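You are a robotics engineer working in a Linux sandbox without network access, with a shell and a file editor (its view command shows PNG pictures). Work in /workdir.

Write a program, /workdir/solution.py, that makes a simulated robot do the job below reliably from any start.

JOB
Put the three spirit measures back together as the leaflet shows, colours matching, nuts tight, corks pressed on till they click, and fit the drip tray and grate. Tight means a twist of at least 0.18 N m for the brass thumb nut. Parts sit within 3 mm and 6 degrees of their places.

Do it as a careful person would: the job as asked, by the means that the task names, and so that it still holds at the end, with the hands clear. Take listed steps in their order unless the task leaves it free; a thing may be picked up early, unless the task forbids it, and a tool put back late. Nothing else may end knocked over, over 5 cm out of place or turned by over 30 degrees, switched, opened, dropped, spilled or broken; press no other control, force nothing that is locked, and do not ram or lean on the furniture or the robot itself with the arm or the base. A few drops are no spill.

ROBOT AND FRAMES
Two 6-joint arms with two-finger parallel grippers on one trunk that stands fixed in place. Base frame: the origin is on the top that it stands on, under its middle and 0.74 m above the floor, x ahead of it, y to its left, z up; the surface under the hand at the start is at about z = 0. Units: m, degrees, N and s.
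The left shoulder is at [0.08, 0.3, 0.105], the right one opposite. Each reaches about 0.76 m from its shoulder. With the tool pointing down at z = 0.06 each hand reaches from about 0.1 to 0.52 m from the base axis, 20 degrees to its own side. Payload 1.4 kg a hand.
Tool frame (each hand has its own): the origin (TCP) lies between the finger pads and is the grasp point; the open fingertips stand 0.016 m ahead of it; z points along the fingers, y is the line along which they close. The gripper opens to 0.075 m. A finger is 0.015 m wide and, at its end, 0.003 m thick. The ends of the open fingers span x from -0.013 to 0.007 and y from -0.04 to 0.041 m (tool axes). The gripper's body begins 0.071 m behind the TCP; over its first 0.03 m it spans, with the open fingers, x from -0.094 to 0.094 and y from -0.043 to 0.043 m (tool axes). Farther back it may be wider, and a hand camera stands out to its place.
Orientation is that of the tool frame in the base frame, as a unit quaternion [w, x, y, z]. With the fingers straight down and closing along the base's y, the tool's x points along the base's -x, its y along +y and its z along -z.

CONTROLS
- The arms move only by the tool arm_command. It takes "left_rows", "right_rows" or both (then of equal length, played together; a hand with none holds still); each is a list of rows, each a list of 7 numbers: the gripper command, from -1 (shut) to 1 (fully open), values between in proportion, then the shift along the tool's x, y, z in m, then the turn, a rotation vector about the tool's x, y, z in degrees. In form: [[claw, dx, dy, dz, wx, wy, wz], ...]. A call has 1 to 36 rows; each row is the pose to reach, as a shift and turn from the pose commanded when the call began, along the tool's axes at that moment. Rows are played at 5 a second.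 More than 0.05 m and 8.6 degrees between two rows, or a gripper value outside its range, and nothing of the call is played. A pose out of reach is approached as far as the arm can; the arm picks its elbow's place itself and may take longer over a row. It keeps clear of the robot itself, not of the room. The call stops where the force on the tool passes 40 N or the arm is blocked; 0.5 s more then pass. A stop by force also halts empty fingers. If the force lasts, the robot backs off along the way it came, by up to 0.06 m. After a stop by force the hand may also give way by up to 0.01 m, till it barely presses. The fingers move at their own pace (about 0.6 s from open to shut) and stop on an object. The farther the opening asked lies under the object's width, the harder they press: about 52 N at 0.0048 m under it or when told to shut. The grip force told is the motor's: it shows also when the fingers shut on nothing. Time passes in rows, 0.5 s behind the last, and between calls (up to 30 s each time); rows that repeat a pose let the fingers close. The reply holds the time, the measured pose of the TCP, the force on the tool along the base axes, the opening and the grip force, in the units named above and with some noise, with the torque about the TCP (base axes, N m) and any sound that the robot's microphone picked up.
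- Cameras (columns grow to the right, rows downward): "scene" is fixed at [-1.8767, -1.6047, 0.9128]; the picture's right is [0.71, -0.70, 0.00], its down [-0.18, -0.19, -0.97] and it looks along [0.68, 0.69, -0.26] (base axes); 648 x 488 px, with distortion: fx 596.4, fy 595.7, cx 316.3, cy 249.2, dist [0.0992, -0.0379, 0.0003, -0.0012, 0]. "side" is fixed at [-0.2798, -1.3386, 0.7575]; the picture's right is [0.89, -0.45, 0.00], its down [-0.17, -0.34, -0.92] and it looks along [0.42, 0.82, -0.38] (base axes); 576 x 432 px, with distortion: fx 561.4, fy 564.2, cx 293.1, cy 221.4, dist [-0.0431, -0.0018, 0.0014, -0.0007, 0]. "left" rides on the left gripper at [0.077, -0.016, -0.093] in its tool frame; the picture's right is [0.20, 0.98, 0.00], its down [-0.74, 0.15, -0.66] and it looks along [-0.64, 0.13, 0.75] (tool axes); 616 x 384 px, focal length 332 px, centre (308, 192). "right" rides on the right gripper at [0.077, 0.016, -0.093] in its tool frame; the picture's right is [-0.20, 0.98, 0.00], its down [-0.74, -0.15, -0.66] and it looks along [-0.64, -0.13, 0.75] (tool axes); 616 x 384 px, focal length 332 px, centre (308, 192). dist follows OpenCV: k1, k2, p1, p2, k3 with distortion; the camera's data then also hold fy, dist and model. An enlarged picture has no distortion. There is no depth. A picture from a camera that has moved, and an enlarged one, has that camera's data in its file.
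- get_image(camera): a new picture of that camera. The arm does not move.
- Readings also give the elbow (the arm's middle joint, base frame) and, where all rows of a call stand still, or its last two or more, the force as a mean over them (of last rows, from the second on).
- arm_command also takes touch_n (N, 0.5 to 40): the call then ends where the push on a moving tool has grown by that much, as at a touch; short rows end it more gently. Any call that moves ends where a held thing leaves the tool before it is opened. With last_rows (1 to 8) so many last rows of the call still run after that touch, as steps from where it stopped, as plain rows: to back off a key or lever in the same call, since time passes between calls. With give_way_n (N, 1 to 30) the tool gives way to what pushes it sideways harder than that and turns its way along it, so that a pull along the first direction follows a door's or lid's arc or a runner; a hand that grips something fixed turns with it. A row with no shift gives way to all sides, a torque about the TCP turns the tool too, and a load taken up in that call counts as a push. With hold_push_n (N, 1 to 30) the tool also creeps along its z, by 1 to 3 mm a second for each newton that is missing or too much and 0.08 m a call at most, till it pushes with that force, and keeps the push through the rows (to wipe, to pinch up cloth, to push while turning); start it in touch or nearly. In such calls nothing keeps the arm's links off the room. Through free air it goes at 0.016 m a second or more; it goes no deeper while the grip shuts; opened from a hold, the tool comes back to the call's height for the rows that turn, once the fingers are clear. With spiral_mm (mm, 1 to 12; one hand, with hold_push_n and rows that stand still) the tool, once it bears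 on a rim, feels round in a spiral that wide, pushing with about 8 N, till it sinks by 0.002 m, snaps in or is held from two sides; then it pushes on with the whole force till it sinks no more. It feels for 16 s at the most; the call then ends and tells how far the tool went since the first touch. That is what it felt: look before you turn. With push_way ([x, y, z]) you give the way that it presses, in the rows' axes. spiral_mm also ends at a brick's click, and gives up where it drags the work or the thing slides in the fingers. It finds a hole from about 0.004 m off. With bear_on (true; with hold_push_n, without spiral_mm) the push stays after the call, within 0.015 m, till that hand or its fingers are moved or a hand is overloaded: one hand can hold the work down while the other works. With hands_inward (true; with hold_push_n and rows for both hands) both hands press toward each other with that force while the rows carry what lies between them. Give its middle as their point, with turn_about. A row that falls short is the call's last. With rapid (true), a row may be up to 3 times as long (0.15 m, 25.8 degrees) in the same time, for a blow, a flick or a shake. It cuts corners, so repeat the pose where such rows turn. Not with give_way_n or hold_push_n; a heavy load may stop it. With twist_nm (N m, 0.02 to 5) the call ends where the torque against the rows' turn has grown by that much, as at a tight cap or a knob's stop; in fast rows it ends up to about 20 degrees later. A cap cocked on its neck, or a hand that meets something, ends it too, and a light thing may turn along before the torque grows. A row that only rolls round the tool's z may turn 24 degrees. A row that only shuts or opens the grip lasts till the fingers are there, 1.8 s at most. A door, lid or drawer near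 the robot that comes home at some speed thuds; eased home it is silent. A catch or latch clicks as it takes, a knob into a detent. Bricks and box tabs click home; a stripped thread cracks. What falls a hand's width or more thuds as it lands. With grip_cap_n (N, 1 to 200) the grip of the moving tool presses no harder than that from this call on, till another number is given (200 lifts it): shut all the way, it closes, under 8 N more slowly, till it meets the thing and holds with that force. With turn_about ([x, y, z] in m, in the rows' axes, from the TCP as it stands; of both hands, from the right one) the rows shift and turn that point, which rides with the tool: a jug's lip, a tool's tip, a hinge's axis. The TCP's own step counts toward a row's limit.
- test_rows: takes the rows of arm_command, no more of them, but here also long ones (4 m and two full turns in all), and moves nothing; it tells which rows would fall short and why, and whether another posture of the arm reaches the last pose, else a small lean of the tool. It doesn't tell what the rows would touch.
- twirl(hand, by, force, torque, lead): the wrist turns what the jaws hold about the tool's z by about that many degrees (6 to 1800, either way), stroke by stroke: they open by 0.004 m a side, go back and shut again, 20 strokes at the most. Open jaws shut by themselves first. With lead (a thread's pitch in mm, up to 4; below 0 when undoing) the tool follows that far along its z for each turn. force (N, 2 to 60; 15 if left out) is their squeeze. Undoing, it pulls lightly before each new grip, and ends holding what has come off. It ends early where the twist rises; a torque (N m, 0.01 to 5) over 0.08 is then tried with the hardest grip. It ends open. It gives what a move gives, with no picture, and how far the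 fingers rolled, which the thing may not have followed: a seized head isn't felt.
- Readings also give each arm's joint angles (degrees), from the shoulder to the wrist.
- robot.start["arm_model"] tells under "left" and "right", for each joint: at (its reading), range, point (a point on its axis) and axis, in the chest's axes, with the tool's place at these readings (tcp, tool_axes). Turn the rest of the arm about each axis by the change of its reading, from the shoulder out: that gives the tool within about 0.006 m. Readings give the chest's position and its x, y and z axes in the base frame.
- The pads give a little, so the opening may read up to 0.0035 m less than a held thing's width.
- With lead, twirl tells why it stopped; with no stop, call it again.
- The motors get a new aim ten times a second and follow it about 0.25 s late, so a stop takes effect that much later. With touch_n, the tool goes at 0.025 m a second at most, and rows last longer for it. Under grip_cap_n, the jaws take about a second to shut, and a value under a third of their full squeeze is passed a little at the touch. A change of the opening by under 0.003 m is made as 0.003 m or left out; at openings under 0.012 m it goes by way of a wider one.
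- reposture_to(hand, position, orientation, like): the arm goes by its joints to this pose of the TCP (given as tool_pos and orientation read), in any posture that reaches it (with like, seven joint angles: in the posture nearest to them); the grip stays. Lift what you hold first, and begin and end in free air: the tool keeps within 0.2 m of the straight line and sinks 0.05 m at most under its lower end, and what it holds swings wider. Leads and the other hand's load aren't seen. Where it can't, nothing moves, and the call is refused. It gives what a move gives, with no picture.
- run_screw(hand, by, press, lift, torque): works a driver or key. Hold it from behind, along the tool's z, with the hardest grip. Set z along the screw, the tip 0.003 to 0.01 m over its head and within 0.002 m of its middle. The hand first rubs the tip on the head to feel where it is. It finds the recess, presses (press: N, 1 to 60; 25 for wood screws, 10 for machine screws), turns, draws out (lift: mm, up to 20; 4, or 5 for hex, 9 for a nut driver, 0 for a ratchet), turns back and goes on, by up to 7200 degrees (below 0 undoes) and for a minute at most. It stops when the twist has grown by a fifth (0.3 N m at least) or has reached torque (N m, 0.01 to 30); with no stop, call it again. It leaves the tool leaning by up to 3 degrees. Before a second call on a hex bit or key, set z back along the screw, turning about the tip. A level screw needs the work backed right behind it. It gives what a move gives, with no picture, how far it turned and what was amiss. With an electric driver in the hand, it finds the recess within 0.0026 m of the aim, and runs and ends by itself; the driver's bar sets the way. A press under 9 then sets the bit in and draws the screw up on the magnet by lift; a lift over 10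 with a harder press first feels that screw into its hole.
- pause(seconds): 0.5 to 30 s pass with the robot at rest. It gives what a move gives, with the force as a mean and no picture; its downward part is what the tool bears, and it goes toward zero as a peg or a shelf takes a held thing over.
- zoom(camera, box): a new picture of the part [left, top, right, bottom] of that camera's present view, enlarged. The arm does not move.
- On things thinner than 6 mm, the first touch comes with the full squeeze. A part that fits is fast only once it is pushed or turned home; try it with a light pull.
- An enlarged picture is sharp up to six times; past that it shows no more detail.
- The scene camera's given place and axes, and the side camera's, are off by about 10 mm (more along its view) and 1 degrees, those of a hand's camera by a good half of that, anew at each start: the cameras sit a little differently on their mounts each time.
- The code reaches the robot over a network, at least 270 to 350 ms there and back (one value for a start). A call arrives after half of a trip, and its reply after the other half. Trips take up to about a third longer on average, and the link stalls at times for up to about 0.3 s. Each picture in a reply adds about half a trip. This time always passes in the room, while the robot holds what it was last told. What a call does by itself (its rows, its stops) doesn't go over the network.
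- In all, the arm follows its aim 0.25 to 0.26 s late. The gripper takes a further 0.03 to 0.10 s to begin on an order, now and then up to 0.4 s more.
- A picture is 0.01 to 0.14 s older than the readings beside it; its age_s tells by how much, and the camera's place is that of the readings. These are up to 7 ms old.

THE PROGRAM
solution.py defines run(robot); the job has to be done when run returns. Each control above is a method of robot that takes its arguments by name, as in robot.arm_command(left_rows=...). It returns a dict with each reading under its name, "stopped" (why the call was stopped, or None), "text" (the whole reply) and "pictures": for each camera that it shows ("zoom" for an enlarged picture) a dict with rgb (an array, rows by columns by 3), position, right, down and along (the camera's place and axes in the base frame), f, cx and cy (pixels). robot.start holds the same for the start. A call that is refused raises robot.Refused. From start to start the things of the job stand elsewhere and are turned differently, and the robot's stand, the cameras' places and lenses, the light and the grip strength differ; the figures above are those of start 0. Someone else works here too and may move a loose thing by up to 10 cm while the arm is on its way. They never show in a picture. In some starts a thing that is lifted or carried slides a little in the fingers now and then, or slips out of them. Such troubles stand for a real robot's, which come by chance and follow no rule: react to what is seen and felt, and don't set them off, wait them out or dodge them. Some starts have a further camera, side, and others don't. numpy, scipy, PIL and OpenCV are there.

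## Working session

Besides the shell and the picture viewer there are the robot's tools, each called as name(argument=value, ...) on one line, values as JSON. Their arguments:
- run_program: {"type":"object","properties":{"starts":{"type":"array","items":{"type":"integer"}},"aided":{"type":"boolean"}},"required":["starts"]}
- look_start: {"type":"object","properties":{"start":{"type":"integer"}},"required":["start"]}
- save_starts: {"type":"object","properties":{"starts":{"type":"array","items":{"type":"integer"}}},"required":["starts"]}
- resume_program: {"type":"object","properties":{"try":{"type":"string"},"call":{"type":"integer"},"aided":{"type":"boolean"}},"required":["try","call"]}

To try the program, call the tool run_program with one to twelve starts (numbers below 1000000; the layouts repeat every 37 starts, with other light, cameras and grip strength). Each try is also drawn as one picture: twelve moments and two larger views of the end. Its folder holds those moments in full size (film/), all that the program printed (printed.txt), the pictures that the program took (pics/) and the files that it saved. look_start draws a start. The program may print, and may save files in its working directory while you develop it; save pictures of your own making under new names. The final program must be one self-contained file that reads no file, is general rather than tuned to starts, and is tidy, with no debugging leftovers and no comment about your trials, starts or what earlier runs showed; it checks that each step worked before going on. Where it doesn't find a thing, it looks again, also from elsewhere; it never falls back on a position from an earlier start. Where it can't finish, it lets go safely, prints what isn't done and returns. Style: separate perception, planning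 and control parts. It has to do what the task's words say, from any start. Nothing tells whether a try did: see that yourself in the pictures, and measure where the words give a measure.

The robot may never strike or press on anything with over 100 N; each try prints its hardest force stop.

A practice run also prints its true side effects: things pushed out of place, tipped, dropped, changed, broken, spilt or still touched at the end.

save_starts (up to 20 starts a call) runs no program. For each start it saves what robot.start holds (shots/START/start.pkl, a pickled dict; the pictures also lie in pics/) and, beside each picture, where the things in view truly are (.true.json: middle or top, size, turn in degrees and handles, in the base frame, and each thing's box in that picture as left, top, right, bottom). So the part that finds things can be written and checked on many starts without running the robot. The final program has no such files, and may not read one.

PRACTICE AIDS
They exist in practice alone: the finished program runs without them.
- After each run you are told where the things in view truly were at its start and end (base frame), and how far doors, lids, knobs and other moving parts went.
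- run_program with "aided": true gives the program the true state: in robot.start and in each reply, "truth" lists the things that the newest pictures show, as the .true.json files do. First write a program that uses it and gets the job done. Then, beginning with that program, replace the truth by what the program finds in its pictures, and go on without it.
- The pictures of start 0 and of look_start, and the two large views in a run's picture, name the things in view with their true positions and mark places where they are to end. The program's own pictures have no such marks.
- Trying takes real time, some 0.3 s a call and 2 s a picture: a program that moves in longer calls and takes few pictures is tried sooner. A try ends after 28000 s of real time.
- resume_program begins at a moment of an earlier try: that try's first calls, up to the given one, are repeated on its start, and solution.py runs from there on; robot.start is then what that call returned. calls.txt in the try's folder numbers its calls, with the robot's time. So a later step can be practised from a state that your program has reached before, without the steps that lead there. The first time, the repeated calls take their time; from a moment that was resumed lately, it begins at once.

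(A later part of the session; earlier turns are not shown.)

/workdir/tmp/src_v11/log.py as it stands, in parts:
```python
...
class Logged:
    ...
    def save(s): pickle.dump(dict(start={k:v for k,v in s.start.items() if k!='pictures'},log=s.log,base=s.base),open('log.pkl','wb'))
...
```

run_program(starts=[32,33,34,35,36,200,201,202,203,204])

```text
start 32: the program ran to its end; ended at 2588 s after 1452 calls; force stops 0; side effects: none; picture: runs/040_start32/film.png
truly, at the start (base frame, m): orange seal ring middle [0.442, 0.202, 0.004], turned 113.0 degrees; blue float middle [0.184, 0.096, 0.009], turned -148.0 degrees; red-banded sight tube middle [0.263, 0.334, 0.028], turned -17.0 degrees; red measure head middle [0.087, 0.045, 0.01], turned 124.0 degrees; orange seal ring middle [0.18, 0.18, 0.004], turned 154.0 degrees; blue float middle [0.42, 0.139, 0.009], turned 124.0 degrees; green-banded sight tube middle [0.372, 0.386, 0.035], turned 134.0 degrees; green measure head middle [0.231, -0.048, 0.01], turned -136.0 degrees; blue float middle [0.074, 0.483, 0.009], turned 12.0 degrees; yellow-banded sight tube middle [0.099, 0.58, 0.045], turned -27.0 degrees; yellow measure head middle [0.319, -0.141, 0.01], turned 55.0 degrees; black drip tray middle [0.503, 0.367, 0.009], turned -76.0 degrees; steel drip grate middle [0.434, -0.141, 0.013], turned -87.0 degrees; bottle cork middle [0.167, -0.281, 0.012], turned 27.0 degrees; brass thumb nut middle [0.106, -0.101, 0.006], turned 79.0 degrees; bottle cork middle [0.505, -0.091, 0.012], turned -27.0 degrees
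truly, at the end (base frame, m): orange seal ring middle [0.345, 0.15, 0.082], turned -117.0 degrees; red-banded sight tube middle [0.346, 0.235, 0.113], turned 23.0 degrees; red measure head middle [0.345, 0.234, 0.144], turned -106.0 degrees; orange seal ring middle [0.345, 0.065, 0.082], turned -77.0 degrees; green-banded sight tube middle [0.346, 0.15, 0.12], turned 108.0 degrees; green measure head middle [0.345, 0.15, 0.158], turned -127.0 degrees; orange seal ring middle [0.345, 0.235, 0.082], turned -23.0 degrees; yellow-banded sight tube middle [0.345, 0.064, 0.13], turned 172.0 degrees; yellow measure head middle [0.345, 0.065, 0.178], turned 74.0 degrees; black drip tray middle [0.274, 0.151, 0.014], turned -90.0 degrees; steel drip grate middle [0.274, 0.151, 0.022], turned -90.0 degrees; bottle cork middle [0.345, 0.15, 0.2], turned 159.0 degrees; brass thumb nut middle [0.345, 0.15, 0.174], turned 125.0 degrees; bottle cork middle [0.345, 0.065, 0.22], turned -161.0 degrees; brass thumb nut middle [0.345, 0.235, 0.16], turned -127.0 degrees; bottle cork middle [0.345, 0.235, 0.186], turned -150.0 degrees
At 656 s the green tube is no longer there.
All parts are fitted, the nuts are tight and the corks have clicked.

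start 33: the program ran to its end; ended at 2450 s after 1438 calls; force stops 0; side effects: none; picture: runs/040_start33/film.png
truly, at the start (base frame, m): blue float middle [0.333, 0.221, 0.009], turned -99.0 degrees; red-banded sight tube middle [0.335, 0.479, 0.028], turned 126.0 degrees; red measure head middle [0.354, -0.299, 0.01], turned -41.0 degrees; orange seal ring middle [0.248, 0.419, 0.004], turned -109.0 degrees; blue float middle [0.428, 0.097, 0.009], turned -98.0 degrees; green-banded sight tube middle [0.394, 0.349, 0.035], turned -14.0 degrees; green measure head middle [0.175, -0.314, 0.01], turned 52.0 degrees; orange seal ring middle [0.195, 0.047, 0.004], turned 47.0 degrees; blue float middle [0.468, 0.172, 0.009], turned 121.0 degrees; yellow-banded sight tube middle [0.556, 0.184, 0.045], turned 76.0 degrees; yellow measure head middle [0.347, -0.377, 0.01], turned 91.0 degrees; black drip tray middle [0.576, 0.405, 0.009], turned -78.0 degrees; steel drip grate middle [0.472, -0.091, 0.013], turned -103.0 degrees; brass thumb nut middle [0.081, -0.118, 0.006], turned -143.0 degrees; bottle cork middle [0.464, -0.341, 0.012], turned -175.0 degrees; bottle cork middle [0.141, -0.056, 0.012], turned -109.0 degrees
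truly, at the end (base frame, m): orange seal ring middle [0.345, -0.035, 0.082], turned -55.0 degrees; blue float middle [0.344, -0.035, 0.103], turned -75.0 degrees; red-banded sight tube middle [0.346, 0.135, 0.113], turned 114.0 degrees; red measure head middle [0.345, 0.135, 0.144], turned -24.0 degrees; orange seal ring middle [0.345, 0.134, 0.082], turned 60.0 degrees; blue float middle [0.344, 0.05, 0.103], turned -40.0 degrees; green-banded sight tube middle [0.345, 0.05, 0.12], turned -6.0 degrees; green measure head middle [0.345, 0.049, 0.158], turned 133.0 degrees; orange seal ring middle [0.346, 0.05, 0.082], turned 56.0 degrees; blue float middle [0.345, 0.135, 0.103], turned 119.0 degrees; yellow-banded sight tube middle [0.345, -0.036, 0.13], turned 72.0 degrees; yellow measure head middle [0.345, -0.036, 0.178], turned 170.0 degrees; black drip tray middle [0.274, 0.05, 0.014], turned -90.0 degrees; steel drip grate middle [0.274, 0.051, 0.022], turned -90.0 degrees; brass thumb nut middle [0.345, -0.035, 0.194], turned -92.0 degrees; bottle cork middle [0.345, -0.035, 0.22], turned -82.0 degrees
All parts are fitted, the nuts are tight and the corks have clicked.

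start 34: the program ran to its end; ended at 2839 s after 1650 calls; force stops 0; side effects: none; picture: runs/040_start34/film.png
truly, at the start (base frame, m): orange seal ring middle [0.102, -0.116, 0.004], turned -163.0 degrees; red-banded sight tube middle [0.193, -0.022, 0.028], turned -158.0 degrees; orange seal ring middle [0.297, 0.096, 0.004], turned -106.0 degrees; blue float middle [0.121, 0.2, 0.009], turned -28.0 degrees; green-banded sight tube middle [0.413, -0.038, 0.035], turned -108.0 degrees; green measure head middle [0.272, -0.291, 0.01], turned -150.0 degrees; orange seal ring middle [0.232, 0.344, 0.004], turned 43.0 degrees; yellow-banded sight tube middle [0.478, -0.028, 0.045], turned 72.0 degrees; yellow measure head middle [0.443, -0.15, 0.01], turned 17.0 degrees; black drip tray middle [0.561, 0.035, 0.009], turned 95.0 degrees; steel drip grate middle [0.46, -0.405, 0.013], turned 105.0 degrees; brass thumb nut middle [0.299, -0.426, 0.006], turned 82.0 degrees; bottle cork middle [0.455, -0.229, 0.012], turned -113.0 degrees; brass thumb nut middle [0.212, -0.442, 0.006], turned -161.0 degrees; bottle cork middle [0.121, -0.451, 0.012], turned 66.0 degrees; brass thumb nut middle [0.368, -0.305, 0.006], turned -8.0 degrees
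truly, at the end (base frame, m): orange seal ring middle [0.345, -0.099, 0.082], turned -154.0 degrees; blue float middle [0.345, -0.015, 0.103], turned 107.0 degrees; red-banded sight tube middle [0.346, -0.015, 0.113], turned -79.0 degrees; red measure head middle [0.345, -0.015, 0.144], turned -12.0 degrees; orange seal ring middle [0.345, -0.015, 0.082], turned -119.0 degrees; blue float middle [0.345, -0.101, 0.103], turned -135.0 degrees; green-banded sight tube middle [0.345, -0.099, 0.12], turned -146.0 degrees; green measure head middle [0.345, -0.099, 0.158], turned 154.0 degrees; orange seal ring middle [0.345, -0.185, 0.082], turned -175.0 degrees; blue float middle [0.344, -0.185, 0.103], turned 51.0 degrees; yellow-banded sight tube middle [0.345, -0.185, 0.13], turned 12.0 degrees; yellow measure head middle [0.345, -0.184, 0.178], turned -55.0 degrees; black drip tray middle [0.274, -0.1, 0.014], turned 90.0 degrees; steel drip grate middle [0.274, -0.1, 0.022], turned 90.0 degrees; brass thumb nut middle [0.345, -0.185, 0.194], turned -132.0 degrees; bottle cork middle [0.345, -0.015, 0.186], turned -159.0 degrees
At 233 s the ring is no longer there.
At 1405 s the right arm was held up: stopped in row 4 (right hand): the held thing left the tool; the commanded pose is now the measured one.
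At 1706 s the pose is out of reach.
All parts are fitted, the nuts are tight and the corks have clicked.

start 35: the program ran to its end; ended at 2749 s after 1577 calls; force stops 0; side effects: none; picture: runs/040_start35/film.png
truly, at the start (base frame, m): orange seal ring middle [0.212, 0.329, 0.004], turned 134.0 degrees; red-banded sight tube middle [0.394, -0.034, 0.028], turned -79.0 degrees; red measure head middle [0.186, -0.338, 0.01], turned 134.0 degrees; orange seal ring middle [0.086, -0.073, 0.004], turned 15.0 degrees; blue float middle [0.133, 0.015, 0.009], turned -102.0 degrees; green-banded sight tube middle [0.47, 0.008, 0.035], turned 106.0 degrees; green measure head middle [0.296, -0.2, 0.01], turned 44.0 degrees; yellow-banded sight tube middle [0.392, 0.114, 0.045], turned 147.0 degrees; yellow measure head middle [0.267, -0.427, 0.01], turned 143.0 degrees; black drip tray middle [0.417, 0.321, 0.009], turned -100.0 degrees; steel drip grate middle [0.375, -0.218, 0.013], turned -92.0 degrees; bottle cork middle [0.223, -0.231, 0.012], turned 51.0 degrees; brass thumb nut middle [0.289, -0.315, 0.006], turned -167.0 degrees; bottle cork middle [0.472, -0.152, 0.012], turned 111.0 degrees; brass thumb nut middle [0.357, -0.374, 0.006], turned -42.0 degrees; bottle cork middle [0.016, -0.09, 0.012], turned -177.0 degrees
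truly, at the end (base frame, m): orange seal ring middle [0.295, 0.0, 0.082], turned 44.0 degrees; red-banded sight tube middle [0.296, 0.084, 0.113], turned -170.0 degrees; red measure head middle [0.295, 0.084, 0.144], turned 38.0 degrees; orange seal ring middle [0.295, 0.084, 0.082], turned -170.0 degrees; green-banded sight tube middle [0.295, 0.0, 0.12], turned 165.0 degrees; green measure head middle [0.295, 0.0, 0.158], turned 54.0 degrees; orange seal ring middle [0.295, -0.085, 0.082], turned 136.0 degrees; yellow-banded sight tube middle [0.295, -0.084, 0.13], turned 86.0 degrees; yellow measure head middle [0.295, -0.085, 0.178], turned -86.0 degrees; black drip tray middle [0.224, 0.001, 0.014], turned 90.0 degrees; steel drip grate middle [0.224, -0.001, 0.022], turned -90.0 degrees; bottle cork middle [0.295, 0.0, 0.2], turned -159.0 degrees; brass thumb nut middle [0.295, 0.085, 0.16], turned -84.0 degrees; bottle cork middle [0.295, 0.085, 0.186], turned -152.0 degrees; brass thumb nut middle [0.295, 0.0, 0.174], turned -55.0 degrees; bottle cork middle [0.295, -0.085, 0.22], turned -141.0 degrees
At 926 s the left arm was held up: stopped in row 4 (left hand): the held thing left the tool; the commanded pose is now the measured one.
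At 965 s the right arm was held up: stopped in row 4 (right hand): the held thing left the tool; the commanded pose is now the measured one.
At 1736 s the pose is out of reach.
At 1759 s the pose is out of reach.
At 1773 s the pose is out of reach.
All parts are fitted, the nuts are tight and the corks have clicked.

start 36: the program ran to its end; ended at 2413 s after 1383 calls; force stops 0; side effects: none; picture: runs/040_start36/film.png
truly, at the start (base frame, m): orange seal ring middle [0.143, 0.104, 0.004], turned -110.0 degrees; blue float middle [0.364, 0.147, 0.009], turned -75.0 degrees; red-banded sight tube middle [0.177, -0.117, 0.028], turned 56.0 degrees; red measure head middle [0.17, -0.201, 0.01], turned 77.0 degrees; orange seal ring middle [0.18, 0.239, 0.004], turned -179.0 degrees; blue float middle [0.318, 0.124, 0.009], turned 47.0 degrees; green-banded sight tube middle [0.473, 0.296, 0.035], turned -109.0 degrees; green measure head middle [0.422, -0.566, 0.01], turned -95.0 degrees; orange seal ring middle [0.077, -0.14, 0.004], turned 60.0 degrees; blue float middle [0.441, -0.043, 0.009], turned 152.0 degrees; yellow-banded sight tube middle [0.517, -0.068, 0.045], turned 44.0 degrees; yellow measure head middle [0.273, -0.454, 0.01], turned 168.0 degrees; black drip tray middle [0.514, 0.123, 0.009], turned -59.0 degrees; steel drip grate middle [0.505, -0.432, 0.013], turned -87.0 degrees; brass thumb nut middle [0.423, -0.154, 0.006], turned 115.0 degrees; bottle cork middle [0.482, -0.16, 0.012], turned -15.0 degrees
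truly, at the end (base frame, m): orange seal ring middle [0.345, -0.065, 0.082], turned 80.0 degrees; blue float middle [0.345, -0.235, 0.103], turned -114.0 degrees; red-banded sight tube middle [0.346, -0.065, 0.113], turned 113.0 degrees; red measure head middle [0.345, -0.065, 0.144], turned 105.0 degrees; orange seal ring middle [0.345, -0.15, 0.082], turned 14.0 degrees; blue float middle [0.345, -0.15, 0.103], turned 14.0 degrees; green-banded sight tube middle [0.346, -0.15, 0.12], turned -102.0 degrees; green measure head middle [0.345, -0.15, 0.158], turned -37.0 degrees; orange seal ring middle [0.345, -0.235, 0.082], turned 30.0 degrees; blue float middle [0.345, -0.065, 0.103], turned -169.0 degrees; yellow-banded sight tube middle [0.345, -0.235, 0.13], turned -6.0 degrees; yellow measure head middle [0.345, -0.235, 0.178], turned 156.0 degrees; black drip tray middle [0.274, -0.15, 0.014], turned -90.0 degrees; steel drip grate middle [0.274, -0.149, 0.022], turned -90.0 degrees; brass thumb nut middle [0.345, -0.235, 0.194], turned 8.0 degrees; brass thumb nut middle [0.345, -0.15, 0.174], turned -152.0 degrees
All parts are fitted, the nuts are tight and the corks have clicked.

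start 200: the program ran to its end; ended at 2535 s after 1459 calls; force stops 0; side effects: none; picture: runs/040_start200/film.png
truly, at the start (base frame, m): orange seal ring middle [0.372, 0.29, 0.004], turned -42.0 degrees; blue float middle [0.438, -0.088, 0.009], turned -5.0 degrees; red-banded sight tube middle [0.454, 0.392, 0.028], turned 37.0 degrees; red measure head middle [0.476, -0.472, 0.01], turned -178.0 degrees; orange seal ring middle [0.455, 0.146, 0.004], turned -150.0 degrees; blue float middle [0.317, 0.143, 0.009], turned -161.0 degrees; green-banded sight tube middle [0.475, 0.223, 0.035], turned 45.0 degrees; green measure head middle [0.159, -0.207, 0.01], turned 139.0 degrees; orange seal ring middle [0.147, 0.123, 0.004], turned 158.0 degrees; blue float middle [0.491, 0.319, 0.009], turned -106.0 degrees; yellow-banded sight tube middle [0.265, 0.234, 0.045], turned 168.0 degrees; yellow measure head middle [0.398, -0.321, 0.01], turned 47.0 degrees; black drip tray middle [0.6, 0.009, 0.009], turned -23.0 degrees; steel drip grate middle [0.201, -0.424, 0.013], turned 57.0 degrees; brass thumb nut middle [0.186, -0.018, 0.006], turned -27.0 degrees; brass thumb nut middle [0.508, -0.183, 0.006], turned -89.0 degrees
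truly, at the end (base frame, m): red-banded sight tube middle [0.346, 0.035, 0.113], turned 27.0 degrees; red measure head middle [0.346, 0.035, 0.144], turned -105.0 degrees; orange seal ring middle [0.345, -0.05, 0.082], turned 1.0 degrees; green-banded sight tube middle [0.345, -0.05, 0.12], turned 53.0 degrees; green measure head middle [0.346, -0.05, 0.158], turned -142.0 degrees; orange seal ring middle [0.345, 0.035, 0.082], turned 0.0 degrees; yellow measure head middle [0.346, -0.135, 0.178], turned 28.0 degrees; black drip tray middle [0.275, -0.049, 0.014], turned -90.0 degrees; steel drip grate middle [0.275, -0.049, 0.022], turned -90.0 degrees; brass thumb nut middle [0.345, -0.05, 0.174], turned -114.0 degrees; bottle cork middle [0.345, 0.035, 0.186], turned 80.0 degrees; brass thumb nut middle [0.345, 0.035, 0.16], turned -101.0 degrees; bottle cork middle [0.345, -0.05, 0.2], turned -170.0 degrees; brass thumb nut middle [0.345, -0.135, 0.194], turned -171.0 degrees; bottle cork middle [0.345, -0.135, 0.22], turned -169.0 degrees; lamp thumb nut middle [0.13, 0.66, 0.007], turned 90.0 degrees
All parts are fitted, the nuts are tight and the corks have clicked.

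start 201: the program ran to its end; ended at 248 s after 152 calls; force stops 0; side effects: none; picture: runs/040_start201/film.png
truly, at the start (base frame, m): orange seal ring middle [0.408, 0.345, 0.004], turned -38.0 degrees; red-banded sight tube middle [0.595, 0.242, 0.028], turned 97.0 degrees; red measure head middle [0.392, -0.309, 0.01], turned 123.0 degrees; orange seal ring middle [0.333, 0.447, 0.004], turned 56.0 degrees; blue float middle [0.522, 0.102, 0.009], turned 73.0 degrees; green-banded sight tube middle [0.292, 0.571, 0.035], turned 176.0 degrees; green measure head middle [0.154, 0.042, 0.01], turned -47.0 degrees; orange seal ring middle [0.173, 0.241, 0.004], turned 117.0 degrees; blue float middle [0.299, 0.366, 0.009], turned -143.0 degrees; yellow-banded sight tube middle [0.467, 0.151, 0.045], turned 2.0 degrees; yellow measure head middle [0.101, -0.088, 0.01], turned 137.0 degrees; black drip tray middle [0.505, 0.531, 0.009], turned 97.0 degrees; steel drip grate middle [0.443, -0.119, 0.013], turned -93.0 degrees; brass thumb nut middle [0.299, -0.052, 0.006], turned 135.0 degrees; bottle cork middle [0.502, -0.038, 0.012], turned 100.0 degrees; brass thumb nut middle [0.378, -0.111, 0.006], turned -99.0 degrees
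truly, at the end (base frame, m): orange seal ring middle [0.408, 0.345, 0.004], turned -38.0 degrees; blue float middle [0.478, 0.039, 0.009], turned -27.0 degrees; red-banded sight tube middle [0.595, 0.242, 0.028], turned 97.0 degrees; red measure head middle [0.392, -0.309, 0.01], turned 123.0 degrees; orange seal ring middle [0.333, 0.447, 0.004], turned 56.0 degrees; blue float middle [0.522, 0.102, 0.009], turned 73.0 degrees; green-banded sight tube middle [0.292, 0.571, 0.035], turned 176.0 degrees; green measure head middle [0.154, 0.042, 0.01], turned -47.0 degrees; orange seal ring middle [0.173, 0.241, 0.004], turned 117.0 degrees; yellow-banded sight tube middle [0.467, 0.151, 0.045], turned 2.0 degrees; yellow measure head middle [0.101, -0.088, 0.01], turned 137.0 degrees; black drip tray middle [0.505, 0.531, 0.009], turned 97.0 degrees; steel drip grate middle [0.443, -0.119, 0.013], turned -93.0 degrees; brass thumb nut middle [0.299, -0.052, 0.006], turned 135.0 degrees; bottle cork middle [0.502, -0.038, 0.012], turned 100.0 degrees; brass thumb nut middle [0.378, -0.111, 0.006], turned -99.0 degrees
  return _methods._mean(a, axis=axis, dtype=dtype,
  ret = um.true_divide(
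At 76 s the station is nowhere to be seen.
At 99 s the left camera does not make out its fingers.
At 110 s the left camera does not make out its fingers.
At 121 s the left camera does not make out its fingers.
At 131 s the left camera does not make out its fingers.
At 141 s the left camera does not make out its fingers.
At 152 s the left camera does not make out its fingers.
At 162 s the left camera does not make out its fingers.
At 172 s the left camera does not make out its fingers.
At 182 s the left camera does not make out its fingers.
At 193 s the left camera does not make out its fingers.
At 203 s the left camera does not make out its fingers.
At 213 s the left camera does not make out its fingers.
At 223 s the left camera does not make out its fingers.
At 233 s the left camera does not make out its fingers.
At 243 s the left camera does not make out its fingers.
Stopped, because the left camera does not make out its fingers. Not done: ring (red), ring (green), ring (yellow), float (red), float (green), float (yellow), red tube (red), green tube (green), yellow tube (yellow), red head (red), green head (green), yellow head (yellow), nut (red), nut (green), nut (yellow), cork (red), cork (green), cork (yellow), tray (front), grate (front).

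start 202: the program ran to its end; ended at 2690 s after 1537 calls; force stops 0; side effects: none; picture: runs/040_start202/film.png
truly, at the start (base frame, m): orange seal ring middle [0.505, 0.101, 0.004], turned 85.0 degrees; red-banded sight tube middle [0.355, 0.226, 0.028], turned 91.0 degrees; red measure head middle [0.375, -0.423, 0.01], turned -131.0 degrees; orange seal ring middle [0.447, 0.032, 0.004], turned 101.0 degrees; blue float middle [0.116, -0.078, 0.009], turned -170.0 degrees; green-banded sight tube middle [0.21, 0.121, 0.035], turned 25.0 degrees; green measure head middle [0.357, -0.244, 0.01], turned 165.0 degrees; orange seal ring middle [0.292, 0.279, 0.004], turned 97.0 degrees; blue float middle [0.431, 0.107, 0.009], turned -80.0 degrees; yellow-banded sight tube middle [0.212, -0.076, 0.045], turned 23.0 degrees; yellow measure head middle [0.497, -0.325, 0.01], turned -36.0 degrees; black drip tray middle [0.477, 0.324, 0.009], turned -107.0 degrees; steel drip grate middle [0.517, -0.062, 0.013], turned -17.0 degrees; brass thumb nut middle [0.262, -0.481, 0.006], turned 158.0 degrees; bottle cork middle [0.439, -0.397, 0.012], turned 7.0 degrees; brass thumb nut middle [0.291, -0.247, 0.006], turned -90.0 degrees
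truly, at the end (base frame, m): orange seal ring middle [0.345, -0.135, 0.082], turned -114.0 degrees; blue float middle [0.345, -0.051, 0.103], turned -60.0 degrees; red-banded sight tube middle [0.345, 0.035, 0.113], turned 122.0 degrees; red measure head middle [0.345, 0.036, 0.144], turned -129.0 degrees; orange seal ring middle [0.345, -0.05, 0.082], turned -149.0 degrees; blue float middle [0.345, -0.135, 0.103], turned -172.0 degrees; green-banded sight tube middle [0.346, -0.05, 0.12], turned -15.0 degrees; green measure head middle [0.345, -0.051, 0.158], turned 139.0 degrees; orange seal ring middle [0.345, 0.035, 0.082], turned -172.0 degrees; blue float middle [0.345, 0.035, 0.103], turned -34.0 degrees; yellow-banded sight tube middle [0.346, -0.135, 0.13], turned 43.0 degrees; yellow measure head middle [0.345, -0.135, 0.178], turned -25.0 degrees; black drip tray middle [0.274, -0.05, 0.014], turned 90.0 degrees; steel drip grate middle [0.273, -0.051, 0.022], turned 90.0 degrees; brass thumb nut middle [0.345, -0.135, 0.194], turned -94.0 degrees; bottle cork middle [0.345, -0.05, 0.2], turned -171.0 degrees
All parts are fitted, the nuts are tight and the corks have clicked.

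start 203: the program ran to its end; ended at 2460 s after 1469 calls; force stops 0; side effects: none; picture: runs/040_start203/film.png
truly, at the start (base frame, m): orange seal ring middle [0.102, 0.057, 0.004], turned 49.0 degrees; red-banded sight tube middle [0.53, -0.055, 0.028], turned -153.0 degrees; red measure head middle [0.08, -0.458, 0.01], turned -16.0 degrees; orange seal ring middle [0.237, 0.065, 0.004], turned -177.0 degrees; blue float middle [0.36, 0.228, 0.009], turned 137.0 degrees; green-banded sight tube middle [0.315, 0.118, 0.035], turned -43.0 degrees; green measure head middle [0.126, -0.021, 0.01], turned -125.0 degrees; blue float middle [0.426, 0.223, 0.009], turned 52.0 degrees; yellow-banded sight tube middle [0.498, -0.127, 0.045], turned 43.0 degrees; yellow measure head middle [0.23, -0.412, 0.01], turned 66.0 degrees; black drip tray middle [0.589, 0.164, 0.009], turned -22.0 degrees; steel drip grate middle [0.497, -0.348, 0.013], turned -91.0 degrees; brass thumb nut middle [0.398, -0.424, 0.006], turned -44.0 degrees; brass thumb nut middle [0.114, -0.142, 0.006], turned -71.0 degrees; bottle cork middle [0.435, -0.29, 0.012], turned -69.0 degrees; brass thumb nut middle [0.342, -0.421, 0.006], turned 143.0 degrees
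truly, at the end (base frame, m): orange seal ring middle [0.346, -0.15, 0.082], turned -161.0 degrees; red-banded sight tube middle [0.345, -0.065, 0.113], turned -153.0 degrees; red measure head middle [0.345, -0.064, 0.144], turned -50.0 degrees; orange seal ring middle [0.345, -0.235, 0.082], turned -96.0 degrees; green-banded sight tube middle [0.345, -0.15, 0.12], turned -64.0 degrees; green measure head middle [0.345, -0.149, 0.158], turned 134.0 degrees; orange seal ring middle [0.345, -0.065, 0.082], turned -53.0 degrees; yellow-banded sight tube middle [0.346, -0.235, 0.13], turned -12.0 degrees; yellow measure head middle [0.345, -0.235, 0.178], turned 162.0 degrees; black drip tray middle [0.275, -0.149, 0.014], turned -90.0 degrees; steel drip grate middle [0.276, -0.149, 0.022], turned 90.0 degrees; bottle cork middle [0.345, -0.235, 0.22], turned -119.0 degrees; grey cell cover middle [0.03, 0.57, 0.01], turned -90.0 degrees; blue top rail middle [0.225, 0.635, 0.006], turned -90.0 degrees; cell holder middle [0.035, 0.705, 0.006], turned -90.0 degrees; green cell middle [0.014, 0.705, 0.015], turned -90.0 degrees
At 1947 s the cork is no longer there.
All parts are fitted, the nuts are tight and the corks have clicked.

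start 204: the program ran to its end; ended at 2590 s after 1508 calls; force stops 0; side effects: none; picture: runs/040_start204/film.png
truly, at the start (base frame, m): orange seal ring middle [0.175, 0.021, 0.004], turned -79.0 degrees; blue float middle [0.166, 0.319, 0.009], turned 77.0 degrees; red-banded sight tube middle [0.15, 0.247, 0.028], turned 140.0 degrees; red measure head middle [0.266, -0.43, 0.01], turned -29.0 degrees; orange seal ring middle [0.242, 0.246, 0.004], turned -33.0 degrees; blue float middle [0.233, 0.349, 0.009], turned -130.0 degrees; green-banded sight tube middle [0.288, 0.167, 0.035], turned 109.0 degrees; green measure head middle [0.221, -0.215, 0.01], turned -35.0 degrees; orange seal ring middle [0.092, 0.07, 0.004], turned 145.0 degrees; blue float middle [0.323, 0.289, 0.009], turned -134.0 degrees; yellow-banded sight tube middle [0.517, 0.0, 0.045], turned 156.0 degrees; black drip tray middle [0.532, 0.171, 0.009], turned 32.0 degrees; steel drip grate middle [0.36, -0.341, 0.013], turned 0.0 degrees; brass thumb nut middle [0.484, -0.156, 0.006], turned 97.0 degrees; bottle cork middle [0.427, -0.416, 0.012], turned 89.0 degrees; brass thumb nut middle [0.198, -0.096, 0.006], turned -29.0 degrees
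truly, at the end (base frame, m): orange seal ring middle [0.345, -0.05, 0.082], turned 58.0 degrees; blue float middle [0.345, -0.135, 0.103], turned -13.0 degrees; red-banded sight tube middle [0.345, 0.035, 0.113], turned -115.0 degrees; red measure head middle [0.345, 0.035, 0.144], turned 10.0 degrees; orange seal ring middle [0.346, 0.035, 0.082], turned 75.0 degrees; blue float middle [0.345, -0.05, 0.103], turned 108.0 degrees; green-banded sight tube middle [0.345, -0.049, 0.12], turned 115.0 degrees; green measure head middle [0.345, -0.049, 0.158], turned 12.0 degrees; orange seal ring middle [0.345, -0.135, 0.082], turned 74.0 degrees; blue float middle [0.345, 0.035, 0.103], turned -116.0 degrees; yellow-banded sight tube middle [0.345, -0.134, 0.13], turned 124.0 degrees; yellow measure head middle [0.346, -0.135, 0.178], turned 95.0 degrees; black drip tray middle [0.274, -0.05, 0.014], turned -90.0 degrees; steel drip grate middle [0.274, -0.049, 0.022], turned 90.0 degrees; brass thumb nut middle [0.345, -0.05, 0.174], turned 73.0 degrees; bottle cork middle [0.345, -0.135, 0.22], turned -169.0 degrees
At 603 s the red tube is no longer there.
At 631 s the red tube is no longer there.
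At 656 s the red tube is no longer there.
At 680 s the red tube is no longer there.
All parts are fitted, the nuts are tight and the corks have clicked.
```

```bash
cd /workdir; cp solution.py tmp/tested_040.py; head -40 runs/040_start201/calls.txt | cut -c1-100; ls runs/040_start201/pics | grep png | tr '\n' ' '; grep -n "def calibrate" -A32 src/look.py; grep -n "def survey" -A30 src/look.py; grep -n "finger" src/look.py src/arm.py src/calib.py src/track.py src/find.py| head -30
```

```text
1 2.4 s arm_command
2 3.4 s reposture_to
3 5.7 s arm_command
4 8.1 s arm_command
5 9.2 s reposture_to
6 11.5 s arm_command
7 15.3 s arm_command
8 15.6 s zoom
9 18.1 s arm_command
10 18.4 s test_rows
11 19.6 s arm_command
12 19.9 s get_image
13 20.5 s test_rows
14 22.5 s arm_command
15 22.8 s get_image
16 23.4 s test_rows
17 25.4 s arm_command
18 25.7 s get_image
19 26.2 s test_rows
20 28.4 s arm_command
21 28.8 s get_image
22 29.3 s test_rows
23 34.2 s arm_command
24 34.5 s get_image
25 35.0 s test_rows
26 37.3 s arm_command
27 37.6 s get_image
28 38.2 s test_rows
29 40.4 s arm_command
30 40.7 s get_image
31 41.2 s test_rows
32 47.1 s arm_command
33 51.0 s arm_command
34 51.3 s zoom
35 53.5 s arm_command
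36 53.8 s test_rows
37 55.1 s arm_command
38 55.4 s get_image
39 55.9 s test_rows
40 57.9 s arm_command
000_left.png 000_right.png 000_scene.png 000_side.png 010_zoom.png 015_left.png 018_left.png 022_left.png 026_left.png 030_left.png 033_left.png 037_left.png 042_zoom.png 047_right.png 050_right.png 054_right.png 058_right.png 062_right.png 065_right.png 069_right.png 076_zoom.png 079_zoom.png 081_zoom.png 085_zoom.png 088_zoom.png 090_zoom.png 093_zoom.png 095_zoom.png 098_zoom.png 100_zoom.png 103_zoom.png 105_zoom.png 108_zoom.png 110_zoom.png 112_zoom.png 115_zoom.png 117_zoom.png 119_zoom.png 122_zoom.png 124_zoom.png 126_zoom.png 129_zoom.png 131_zoom.png 133_zoom.png 136_zoom.png 138_zoom.png 140_zoom.png 143_zoom.png 145_zoom.png 147_zoom.png 150_zoom.png 152_zoom.png 154_zoom.png 156_zoom.png 159_zoom.png 161_zoom.png 163_zoom.png 165_zoom.png 168_zoom.png 170_zoom.png 172_zoom.png 174_zoom.png 177_zoom.png 179_zoom.png 181_zoom.png 132:    def calibrate(self, hand):
133-        """Looks at the station from several sides, to learn how that arm strays from its readings."""
134-        self.use(hand)
135-        for turn, elevation in ((0.7, 45), (-0.6, 45), (0, 32)):
136-            if self.view_from(self.scene.station @ (0, 0, 0.1), 0.3, elevation, turn):
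137-                self.scene.locate_station([self.arm.picture()])
138-
139-    def look_at(self, point, seed=0, length=np.zeros(3)):
140-        """Brings a camera over the point and updates the parts there. Tells whether one could get there."""
141-        options = [(*view_posture(hand, point, arm.posture, obstacles_in(self.scene, hand), length=length, seed=seed), hand)
142-                   for hand, arm in self.arms.items()]
143-        posture, _, hand = min(options, key=lambda option: option[1] + 4 * np.linalg.norm(point - ARM_BASE[option[2]]))
144-        if posture is not None:
145-            self.use(hand).go(posture, self.obstacles(), FULL_OPENING)
146-            self.scene.take_in([self.arm.picture()])
147-        return posture is not None
148-
149-    def inspect(self, part, seed):
150-        """A close look at a spotted part. Returns what is there, or None."""
151-        scene, credible, part.sure = self.scene, part.sure or part.trust > 0.55, False
152-        reached = self.look_at(part.middle, seed, part.length)
153-        if credible and not reached:
154-            return part
155-        there = [other for other in scene.loose if overlap(part, other) and other.kind in relatives(part.kind) and not other.sure]
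156-        scene.loose = [other for other in scene.loose if other not in there]
157-        kinds = scene.missing(relatives(part.kind)) or [part.kind]
158-        if reached and there:
159-            span = span_for(part.kind) + 0.01 if part.kind in OPAQUE else 0.16 if part.kind.round else 0.2
160-            seen = identify(scene.without_plate(scene.without_station(self.arm.picture(there[0].middle, span))), there[0], kinds)
161-            note('inspect', part.kind.name, '->', seen.kind.name, seen.middle, seen.pose.R[:, 2], round(seen.trust, 2))
162-            if seen.trust > (0.42 if seen.kind in TUBES.values() else 0.5):
163-                scene.confirm(seen)
164-                return seen
82:    def survey(self):
83-        """Finds the station, the loose parts and the room."""
84-        scene, views = self.scene, {}
85-        for hand in HANDS:
86-            self.use(hand)
87-            self.find_mount()
88-            views[hand] = self.sweep(SURVEY)
89-        found = {hand: find_station(views[hand]) for hand in HANDS}
90-        nearer, farther = sorted(HANDS, key=lambda hand: -found[hand][0])
91-        if found[nearer][0] < 0.45:
92-            raise Trouble('the station is nowhere to be seen')
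93-        scene.calibration.place_station(found[nearer][1])
94-        for hand in (nearer, farther):
95-            for view in clearest(views[hand], scene.station @ corners_of(BEAM_LOW, BEAM_HIGH), 2):
96-                scene.calibration.moved(hand, 0.1)
97-                scene.correct([view])
98-                scene.locate_station([view])
99-        views = views[nearer] + views[farther]
100-        scene.correct(views)
101-        scene.take_in(views)
102-        scene.room = Room(scene.station)
103-        scene.room.take_in(views, scene.loose)
104-
105-    def view_from(self, point, distance, elevation, turn, length=np.zeros(3)):
106-        """Brings the camera to see a point from that far and high, if it can.
107-
108-        It looks from the arm's side, or from the station's front for a thing of some length, turned by so much."""
109-        arm, obstacles = self.arm, self.obstacles()
110-        side = -self.scene.station.R[:, 0] if length.any() else ARM_BASE[arm.hand] - point
111-        posture, _ = view_posture(arm.hand, point, arm.posture, obstacles, distance, elevation, heading_of(side) + turn, length=length)
112-        if posture is not None:
src/look.py:69:            raise Trouble(f'the {arm.hand} camera does not make out its fingers')
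src/look.py:199:        """Measures how the part sits in the fingers; if it has slid, it is sought farther off."""
src/look.py:212:            raise Trouble(f'the {kind.name} does not show in the fingers')
src/arm.py:111:        return self.reply[self.hand + '_finger_gap']
src/arm.py:237:        """Moves round the obstacles to the posture, where the fingers are to have that opening.
src/calib.py:104:    """Where the camera sits on the hand, and how well that fits a picture of the open fingers set in the tool frame."""
src/calib.py:105:    mount, shape = nominal_mount(hand), fingers_shape(FULL_OPENING)
```

View /workdir/runs/040_start201/film.png

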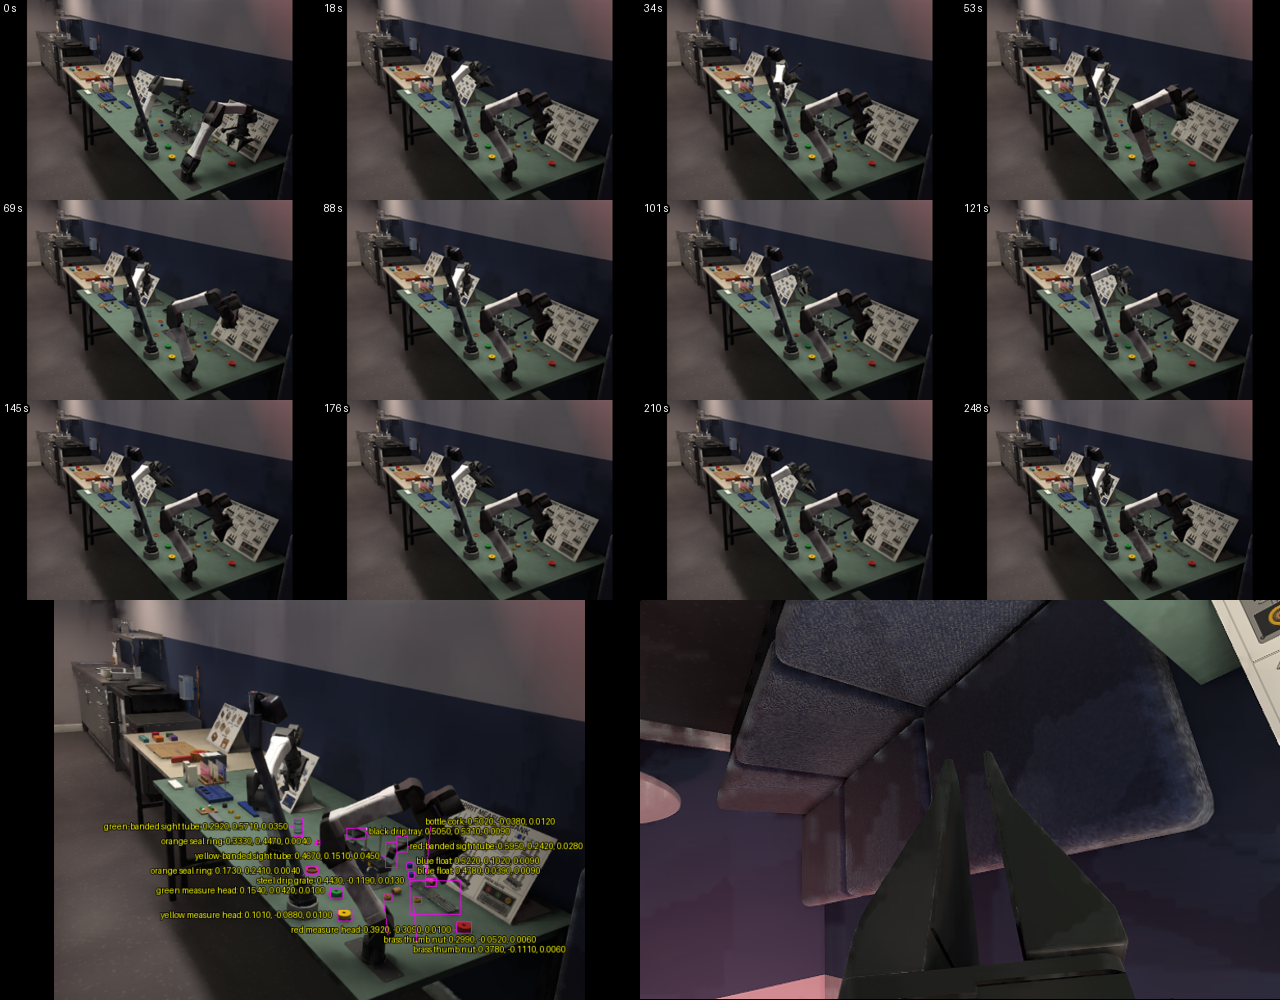

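View /workdir/runs/040_start35/film.png

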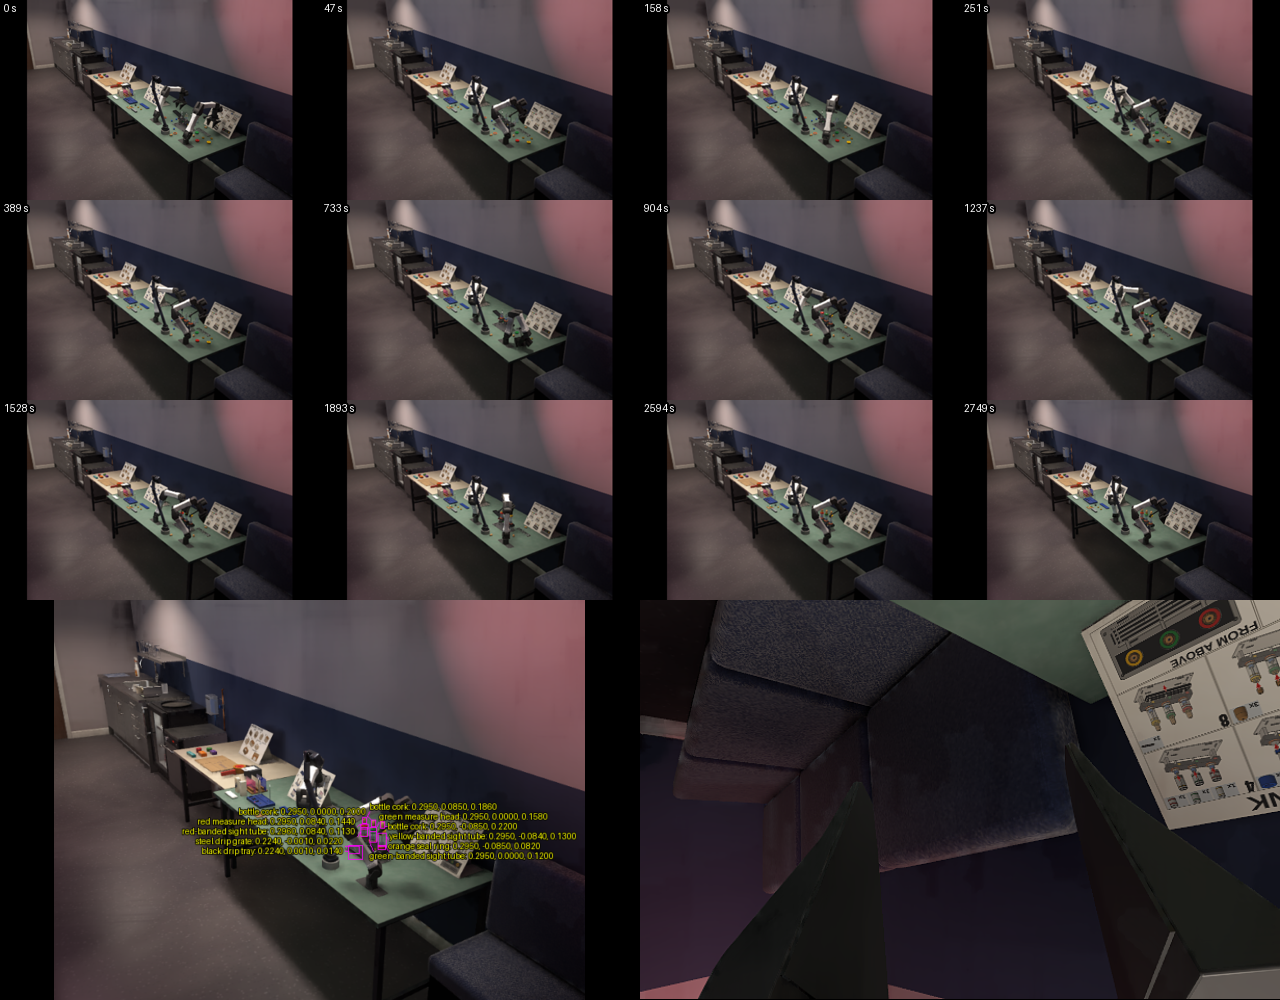

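```bash
cd /workdir; sed -n 1,81p src/look.py; grep -n "def find_station" -B32 -A32 src/find.py; python3 - <<'E'
from PIL import Image
n='015_left 018_left 022_left 026_left 030_left 033_left 037_left 076_zoom 047_right 050_right 054_right 058_right 062_right 065_right 069_right 010_zoom'.split()
M=Image.new('RGB',(4*400,4*250))
for i,k in enumerate(n): M.paste(Image.open(f'runs/040_start201/pics/{k}.png').resize((400,250)),(i%4*400,i//4*250))
M.save('tmp/m201.png')
E
ls tmp/*.py | tr '\n' ' '
```

```text
# ---------------------------------------------------------------- control: moving and looking

SURVEY = [(yaw, -25, -3, 84, 40, 105) for yaw in (-20, 10, 40, 80, -55, -95, -135)]
REAR_SURVEY = [(yaw, -25, -3, 84, -40, -105) for yaw in (-100, -142)] + [(115, -32, 0, 84, 40, 105), (125, -40, 12, 84, -20, -80)]
HELD = np.array([0.003, 0.0007, 0.003, 0.015, 0.08, 0.03])      # how far a part may sit from where it was (tool axes)
SEATED = np.array([0.002, 0.002, 0.01, 0.04, 0.04, 0.05])      # and from the place where it was left


def span_for(kind):
    """How much an enlarged picture of such a part shows."""
    return 1.3 * max(kind.height, 2 * kind.half_size[0]) + 0.02 if kind.round else 0.5


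class Scout:
    """Moves and looks with one arm at a time, while the other waits out of the way or watches."""

    def __init__(self, robot):
        self.scene = Scene()
        self.arms = {hand: Arm(robot, hand, self.scene.calibration) for hand in HANDS}
        self.arm = self.arms['left']

    @property
    def other(self):
        return self.arms[other_than(self.arm.hand)]

    def obstacles(self, arm=None, **exceptions):
        hand = (arm or self.arm).hand
        return obstacles_in(self.scene, hand, beside=self.arms[other_than(hand)], **exceptions)

    def park(self, arm):
        if not arm.parked:
            arm.go(mirrored(arm.hand, PARKED), self.obstacles(arm))

    def use(self, hand):
        """Puts that arm to work, with the other out of the way."""
        self.park(self.arms[other_than(hand)])
        self.arm = self.arms[hand]
        return self.arm

    def retreat(self, distance=0.045, **exceptions):
        arm = self.arm
        tool = plan_retreat(arm.hand, arm.pose, self.obstacles(**exceptions), arm.balls, distance)
        if tool is not None and arm.first_barred([arm.posture_for(tool)]) is None:
            arm.slide(tool, 0.1)

    @staticmethod
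    def rise(arm):
        """From the start, straight up and back, before anything is known about the table."""
        start, (out, across, _) = arm.commanded, about(2, arm.reading[0]).T
        arm.play([Pose(start.p - 0.0008 * lean * out + max(0.0, 0.13 + 0.0046 * lean - start.p[2]) * UP,
                       turn_by(-np.radians(lean) * across) @ start.R) for lean in (1, 6, 11, 16, 22, 28, 34, 40)])
        arm.fix_command()
        arm.follow([mirrored(arm.hand, PARKED)])

    def find_mount(self):
        arm, fits = self.arm, []
        for posture in SURVEY[:3]:
            arm.follow([mirrored(arm.hand, posture)])
            picture = arm.picture(arm.pose @ (0, 0, 0.005), 0.065)
            picture.camera, picture.blocked[:] = nominal_mount(arm.hand), 0
            fits.append(fit_mount(arm.hand, picture))
            if fits[-1][1] > 0.78:
                break
        mount, support = max(fits, key=lambda fit: fit[1])
        note('mount', arm.hand, (mount.p - nominal_mount(arm.hand).p) * 1000, [round(fit[1], 2) for fit in fits])
        if support < 0.55:
            raise Trouble(f'the {arm.hand} camera does not make out its fingers')
        self.scene.calibration.mounts[arm.hand] = mount

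    def sweep(self, postures):
        """Wide pictures from those of the postures that can be reached."""
        arm, pictures = self.arm, []
        for posture in postures:
            obstacles, posture = self.obstacles(), mirrored(arm.hand, posture)
            if obstacles.clearance(arm.hand, posture, hand_balls(arm.hand, 0))[0] > 0.02:
                arm.go(posture, obstacles, 0)
                pictures.append(arm.picture())
        return pictures

296-        margin = int((np.hypot(*half_size) + 0.03) / self.step)
297-        x, y = np.mgrid[-margin:margin + 1, -margin:margin + 1] * self.step
298-        grey, bare = self.grey.astype(np.float32), self.bare.astype(np.float32)
299-        yaws, scores = np.radians(np.arange(0, 180, 4)), []
300-        for yaw in yaws:
301-            out = np.maximum(np.abs(x * np.cos(yaw) + y * np.sin(yaw)) - half_size[0],
302-                             np.abs(y * np.cos(yaw) - x * np.sin(yaw)) - half_size[1])
303-            inside, rim = ((mask / mask.sum()).astype(np.float32) for mask in (out < -border, (out > 0.004) & (out < 0.022)))
304-            scores.append(np.minimum(cv2.filter2D(grey - bare, -1, inside), cv2.filter2D(bare - grey, -1, rim) + 0.15))
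305-        best, poses = np.max(scores, axis=0), []
306-        for base in ARM_BASE.values():
307-            best[self.near(base, 0.09)] = -1
308-        while len(poses) < count and best.max() > 0.3:
309-            cell = np.unravel_index(best.argmax(), best.shape)
310-            poses.append(Pose(self.points[cell], about(2, yaws[np.argmax([score[cell] for score in scores])])))
311-            best[self.near(self.points[cell], 0.1)] = -1
312-        return poses
313-
314-
315-def clearest(pictures, points, count):
316-    """The pictures that show the points best."""
317-    def merit(picture):
318-        return picture.shows(picture.project(points)).mean() - 0.5 * np.linalg.norm(picture.camera.p - points.mean(0))
319-    return sorted(pictures, key=merit, reverse=True)[:count]
320-
321-
322-def ground_of(pictures, level=0.0):
323-    ground = Ground(Pose(level * UP), (-0.3, -0.85), (0.85, 0.85), 0.005)
324-    ground.take_in(pictures)
325-    return ground
326-
327-
328:def find_station(pictures):
329-    """How well the station fits one hand's pictures, and its pose in them."""
330-    middle, half = np.add(PLATE_LOW, PLATE_HIGH) / 2 * (1, 1, 0), np.subtract(PLATE_HIGH, PLATE_LOW)[:2] / 2
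331-    shape, found = base_shape(), [(0.0, None)]
332-    for slab in ground_of(pictures).slabs(half, 2):
333-        for pose in turned_about(slab @ Pose(-middle), slab.p, (0, 180)):
334-            for picture in clearest(pictures, pose @ shape.rows[::20, :3], 2):
335-                fit = fit_shape([picture], shape, pose, [0.03, 0.03, 0.02, 0.06, 0.06, 0.3], reach=0.04, blur=0.006,
336-                                starts=turned_about(pose, slab.p, range(-20, 21, 4)))
337-                found.append((fit.support * min(1, fit.count / 400), fit.pose))
338-    return max(found, key=lambda pair: pair[0])
339-
340-
341-def long_parts(pictures, toppled):
342-    """The tray and the grate, as far as the pictures show them. Those given as toppled are also sought on their edges."""
343-    def best(picture, options):
344-        part = max(options, key=lambda part: part.trust)
345-        part.trust *= picture.shows(picture.project(part.pose @ part.kind.cells)).mean() * lies_free(picture, part.kind, part.pose)
346-        return part
347-
348-    found = []
349-    for slab in ground_of(pictures).slabs((0.025, 0.108), 4):
350-        for picture in clearest(pictures, slab @ (TRAY.cells * (1.3, 1.1, 1)), 2):
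351-            found.append(best(picture, [fit_part(picture, kind, slab, 0.02, turns=range(-8, 9, 2)) for kind in (TRAY, GRATE)]))
352-    for kind, picture in itertools.product(toppled, pictures):
353-        for slab in ground_of([picture], kind.half_size[0]).slabs((0.025, 0.108), 2, 0.022):
354-            poses = [resting(kind.rests[1], slab.p, heading_of(slab.R[:, 0]) + turn) for turn in (0, np.pi)]
355-            found.append(best(picture, [seek_long([picture], kind, pose, LONG_RESTING * (1, 2, 1, 1, 1, 2), 0.03) for pose in poses]))
356-    return [part for part in found if part.trust > 0.45]
357-
358-
359-class Room:
360-    """What stands on and behind the table besides the job's things, as a field of distances.
tmp/a.py tmp/a2.py tmp/allsc.py tmp/b.py tmp/ba.py tmp/ba2.py tmp/cal_data.py tmp/cal_rep.py tmp/cal_sel.py tmp/cal_sel2.py tmp/cal_sel3.py tmp/cal_sel4.py tmp/chk.py tmp/cm.py tmp/cm2.py tmp/cover.py tmp/dims.py tmp/dims2.py tmp/dry.py tmp/dry2.py tmp/dry3.py tmp/e.py tmp/e1.py tmp/e2.py tmp/e3.py tmp/e30.py tmp/e31.py tmp/e32.py tmp/e33.py tmp/e34.py tmp/e_1.py tmp/e_2.py tmp/e_3.py tmp/ed.py tmp/em.py tmp/ev.py tmp/ev2.py tmp/exp1.py tmp/exp2.py tmp/exp3.py tmp/exp4.py tmp/exp5.py tmp/final.py tmp/fing.py tmp/fing2.py tmp/k.py tmp/kin0.py tmp/lb.py tmp/lb2.py tmp/lb3.py tmp/ln.py tmp/mk.py tmp/mt.py tmp/mt2.py tmp/mt3.py tmp/ntr.py tmp/p2.py tmp/p3.py tmp/p4.py tmp/p5.py tmp/pf3.py tmp/pfit.py tmp/pfit2.py tmp/probe_an.py tmp/probe_fit.py tmp/probe_gen.py tmp/q.py tmp/q1.py tmp/q2.py tmp/q3.py tmp/q4.py tmp/q5.py tmp/q6.py tmp/q7.py tmp/res.py tmp/rp.py tmp/sc.py tmp/sets.py tmp/solution_035.py tmp/st.py tmp/stfit.py tmp/sv.py tmp/t1.py tmp/t2.py tmp/t61.py tmp/t99.py tmp/tested_040.py tmp/tk.py tmp/tk2.py tmp/tk3.py tmp/top.py tmp/tr.py tmp/tr2.py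 tmp/tr3.py tmp/tri.py tmp/truth.py tmp/v.py tmp/v1.py tmp/v2.py tmp/v3.py tmp/v4.py tmp/v5.py tmp/v6.py tmp/v7.py tmp/why.py 
```

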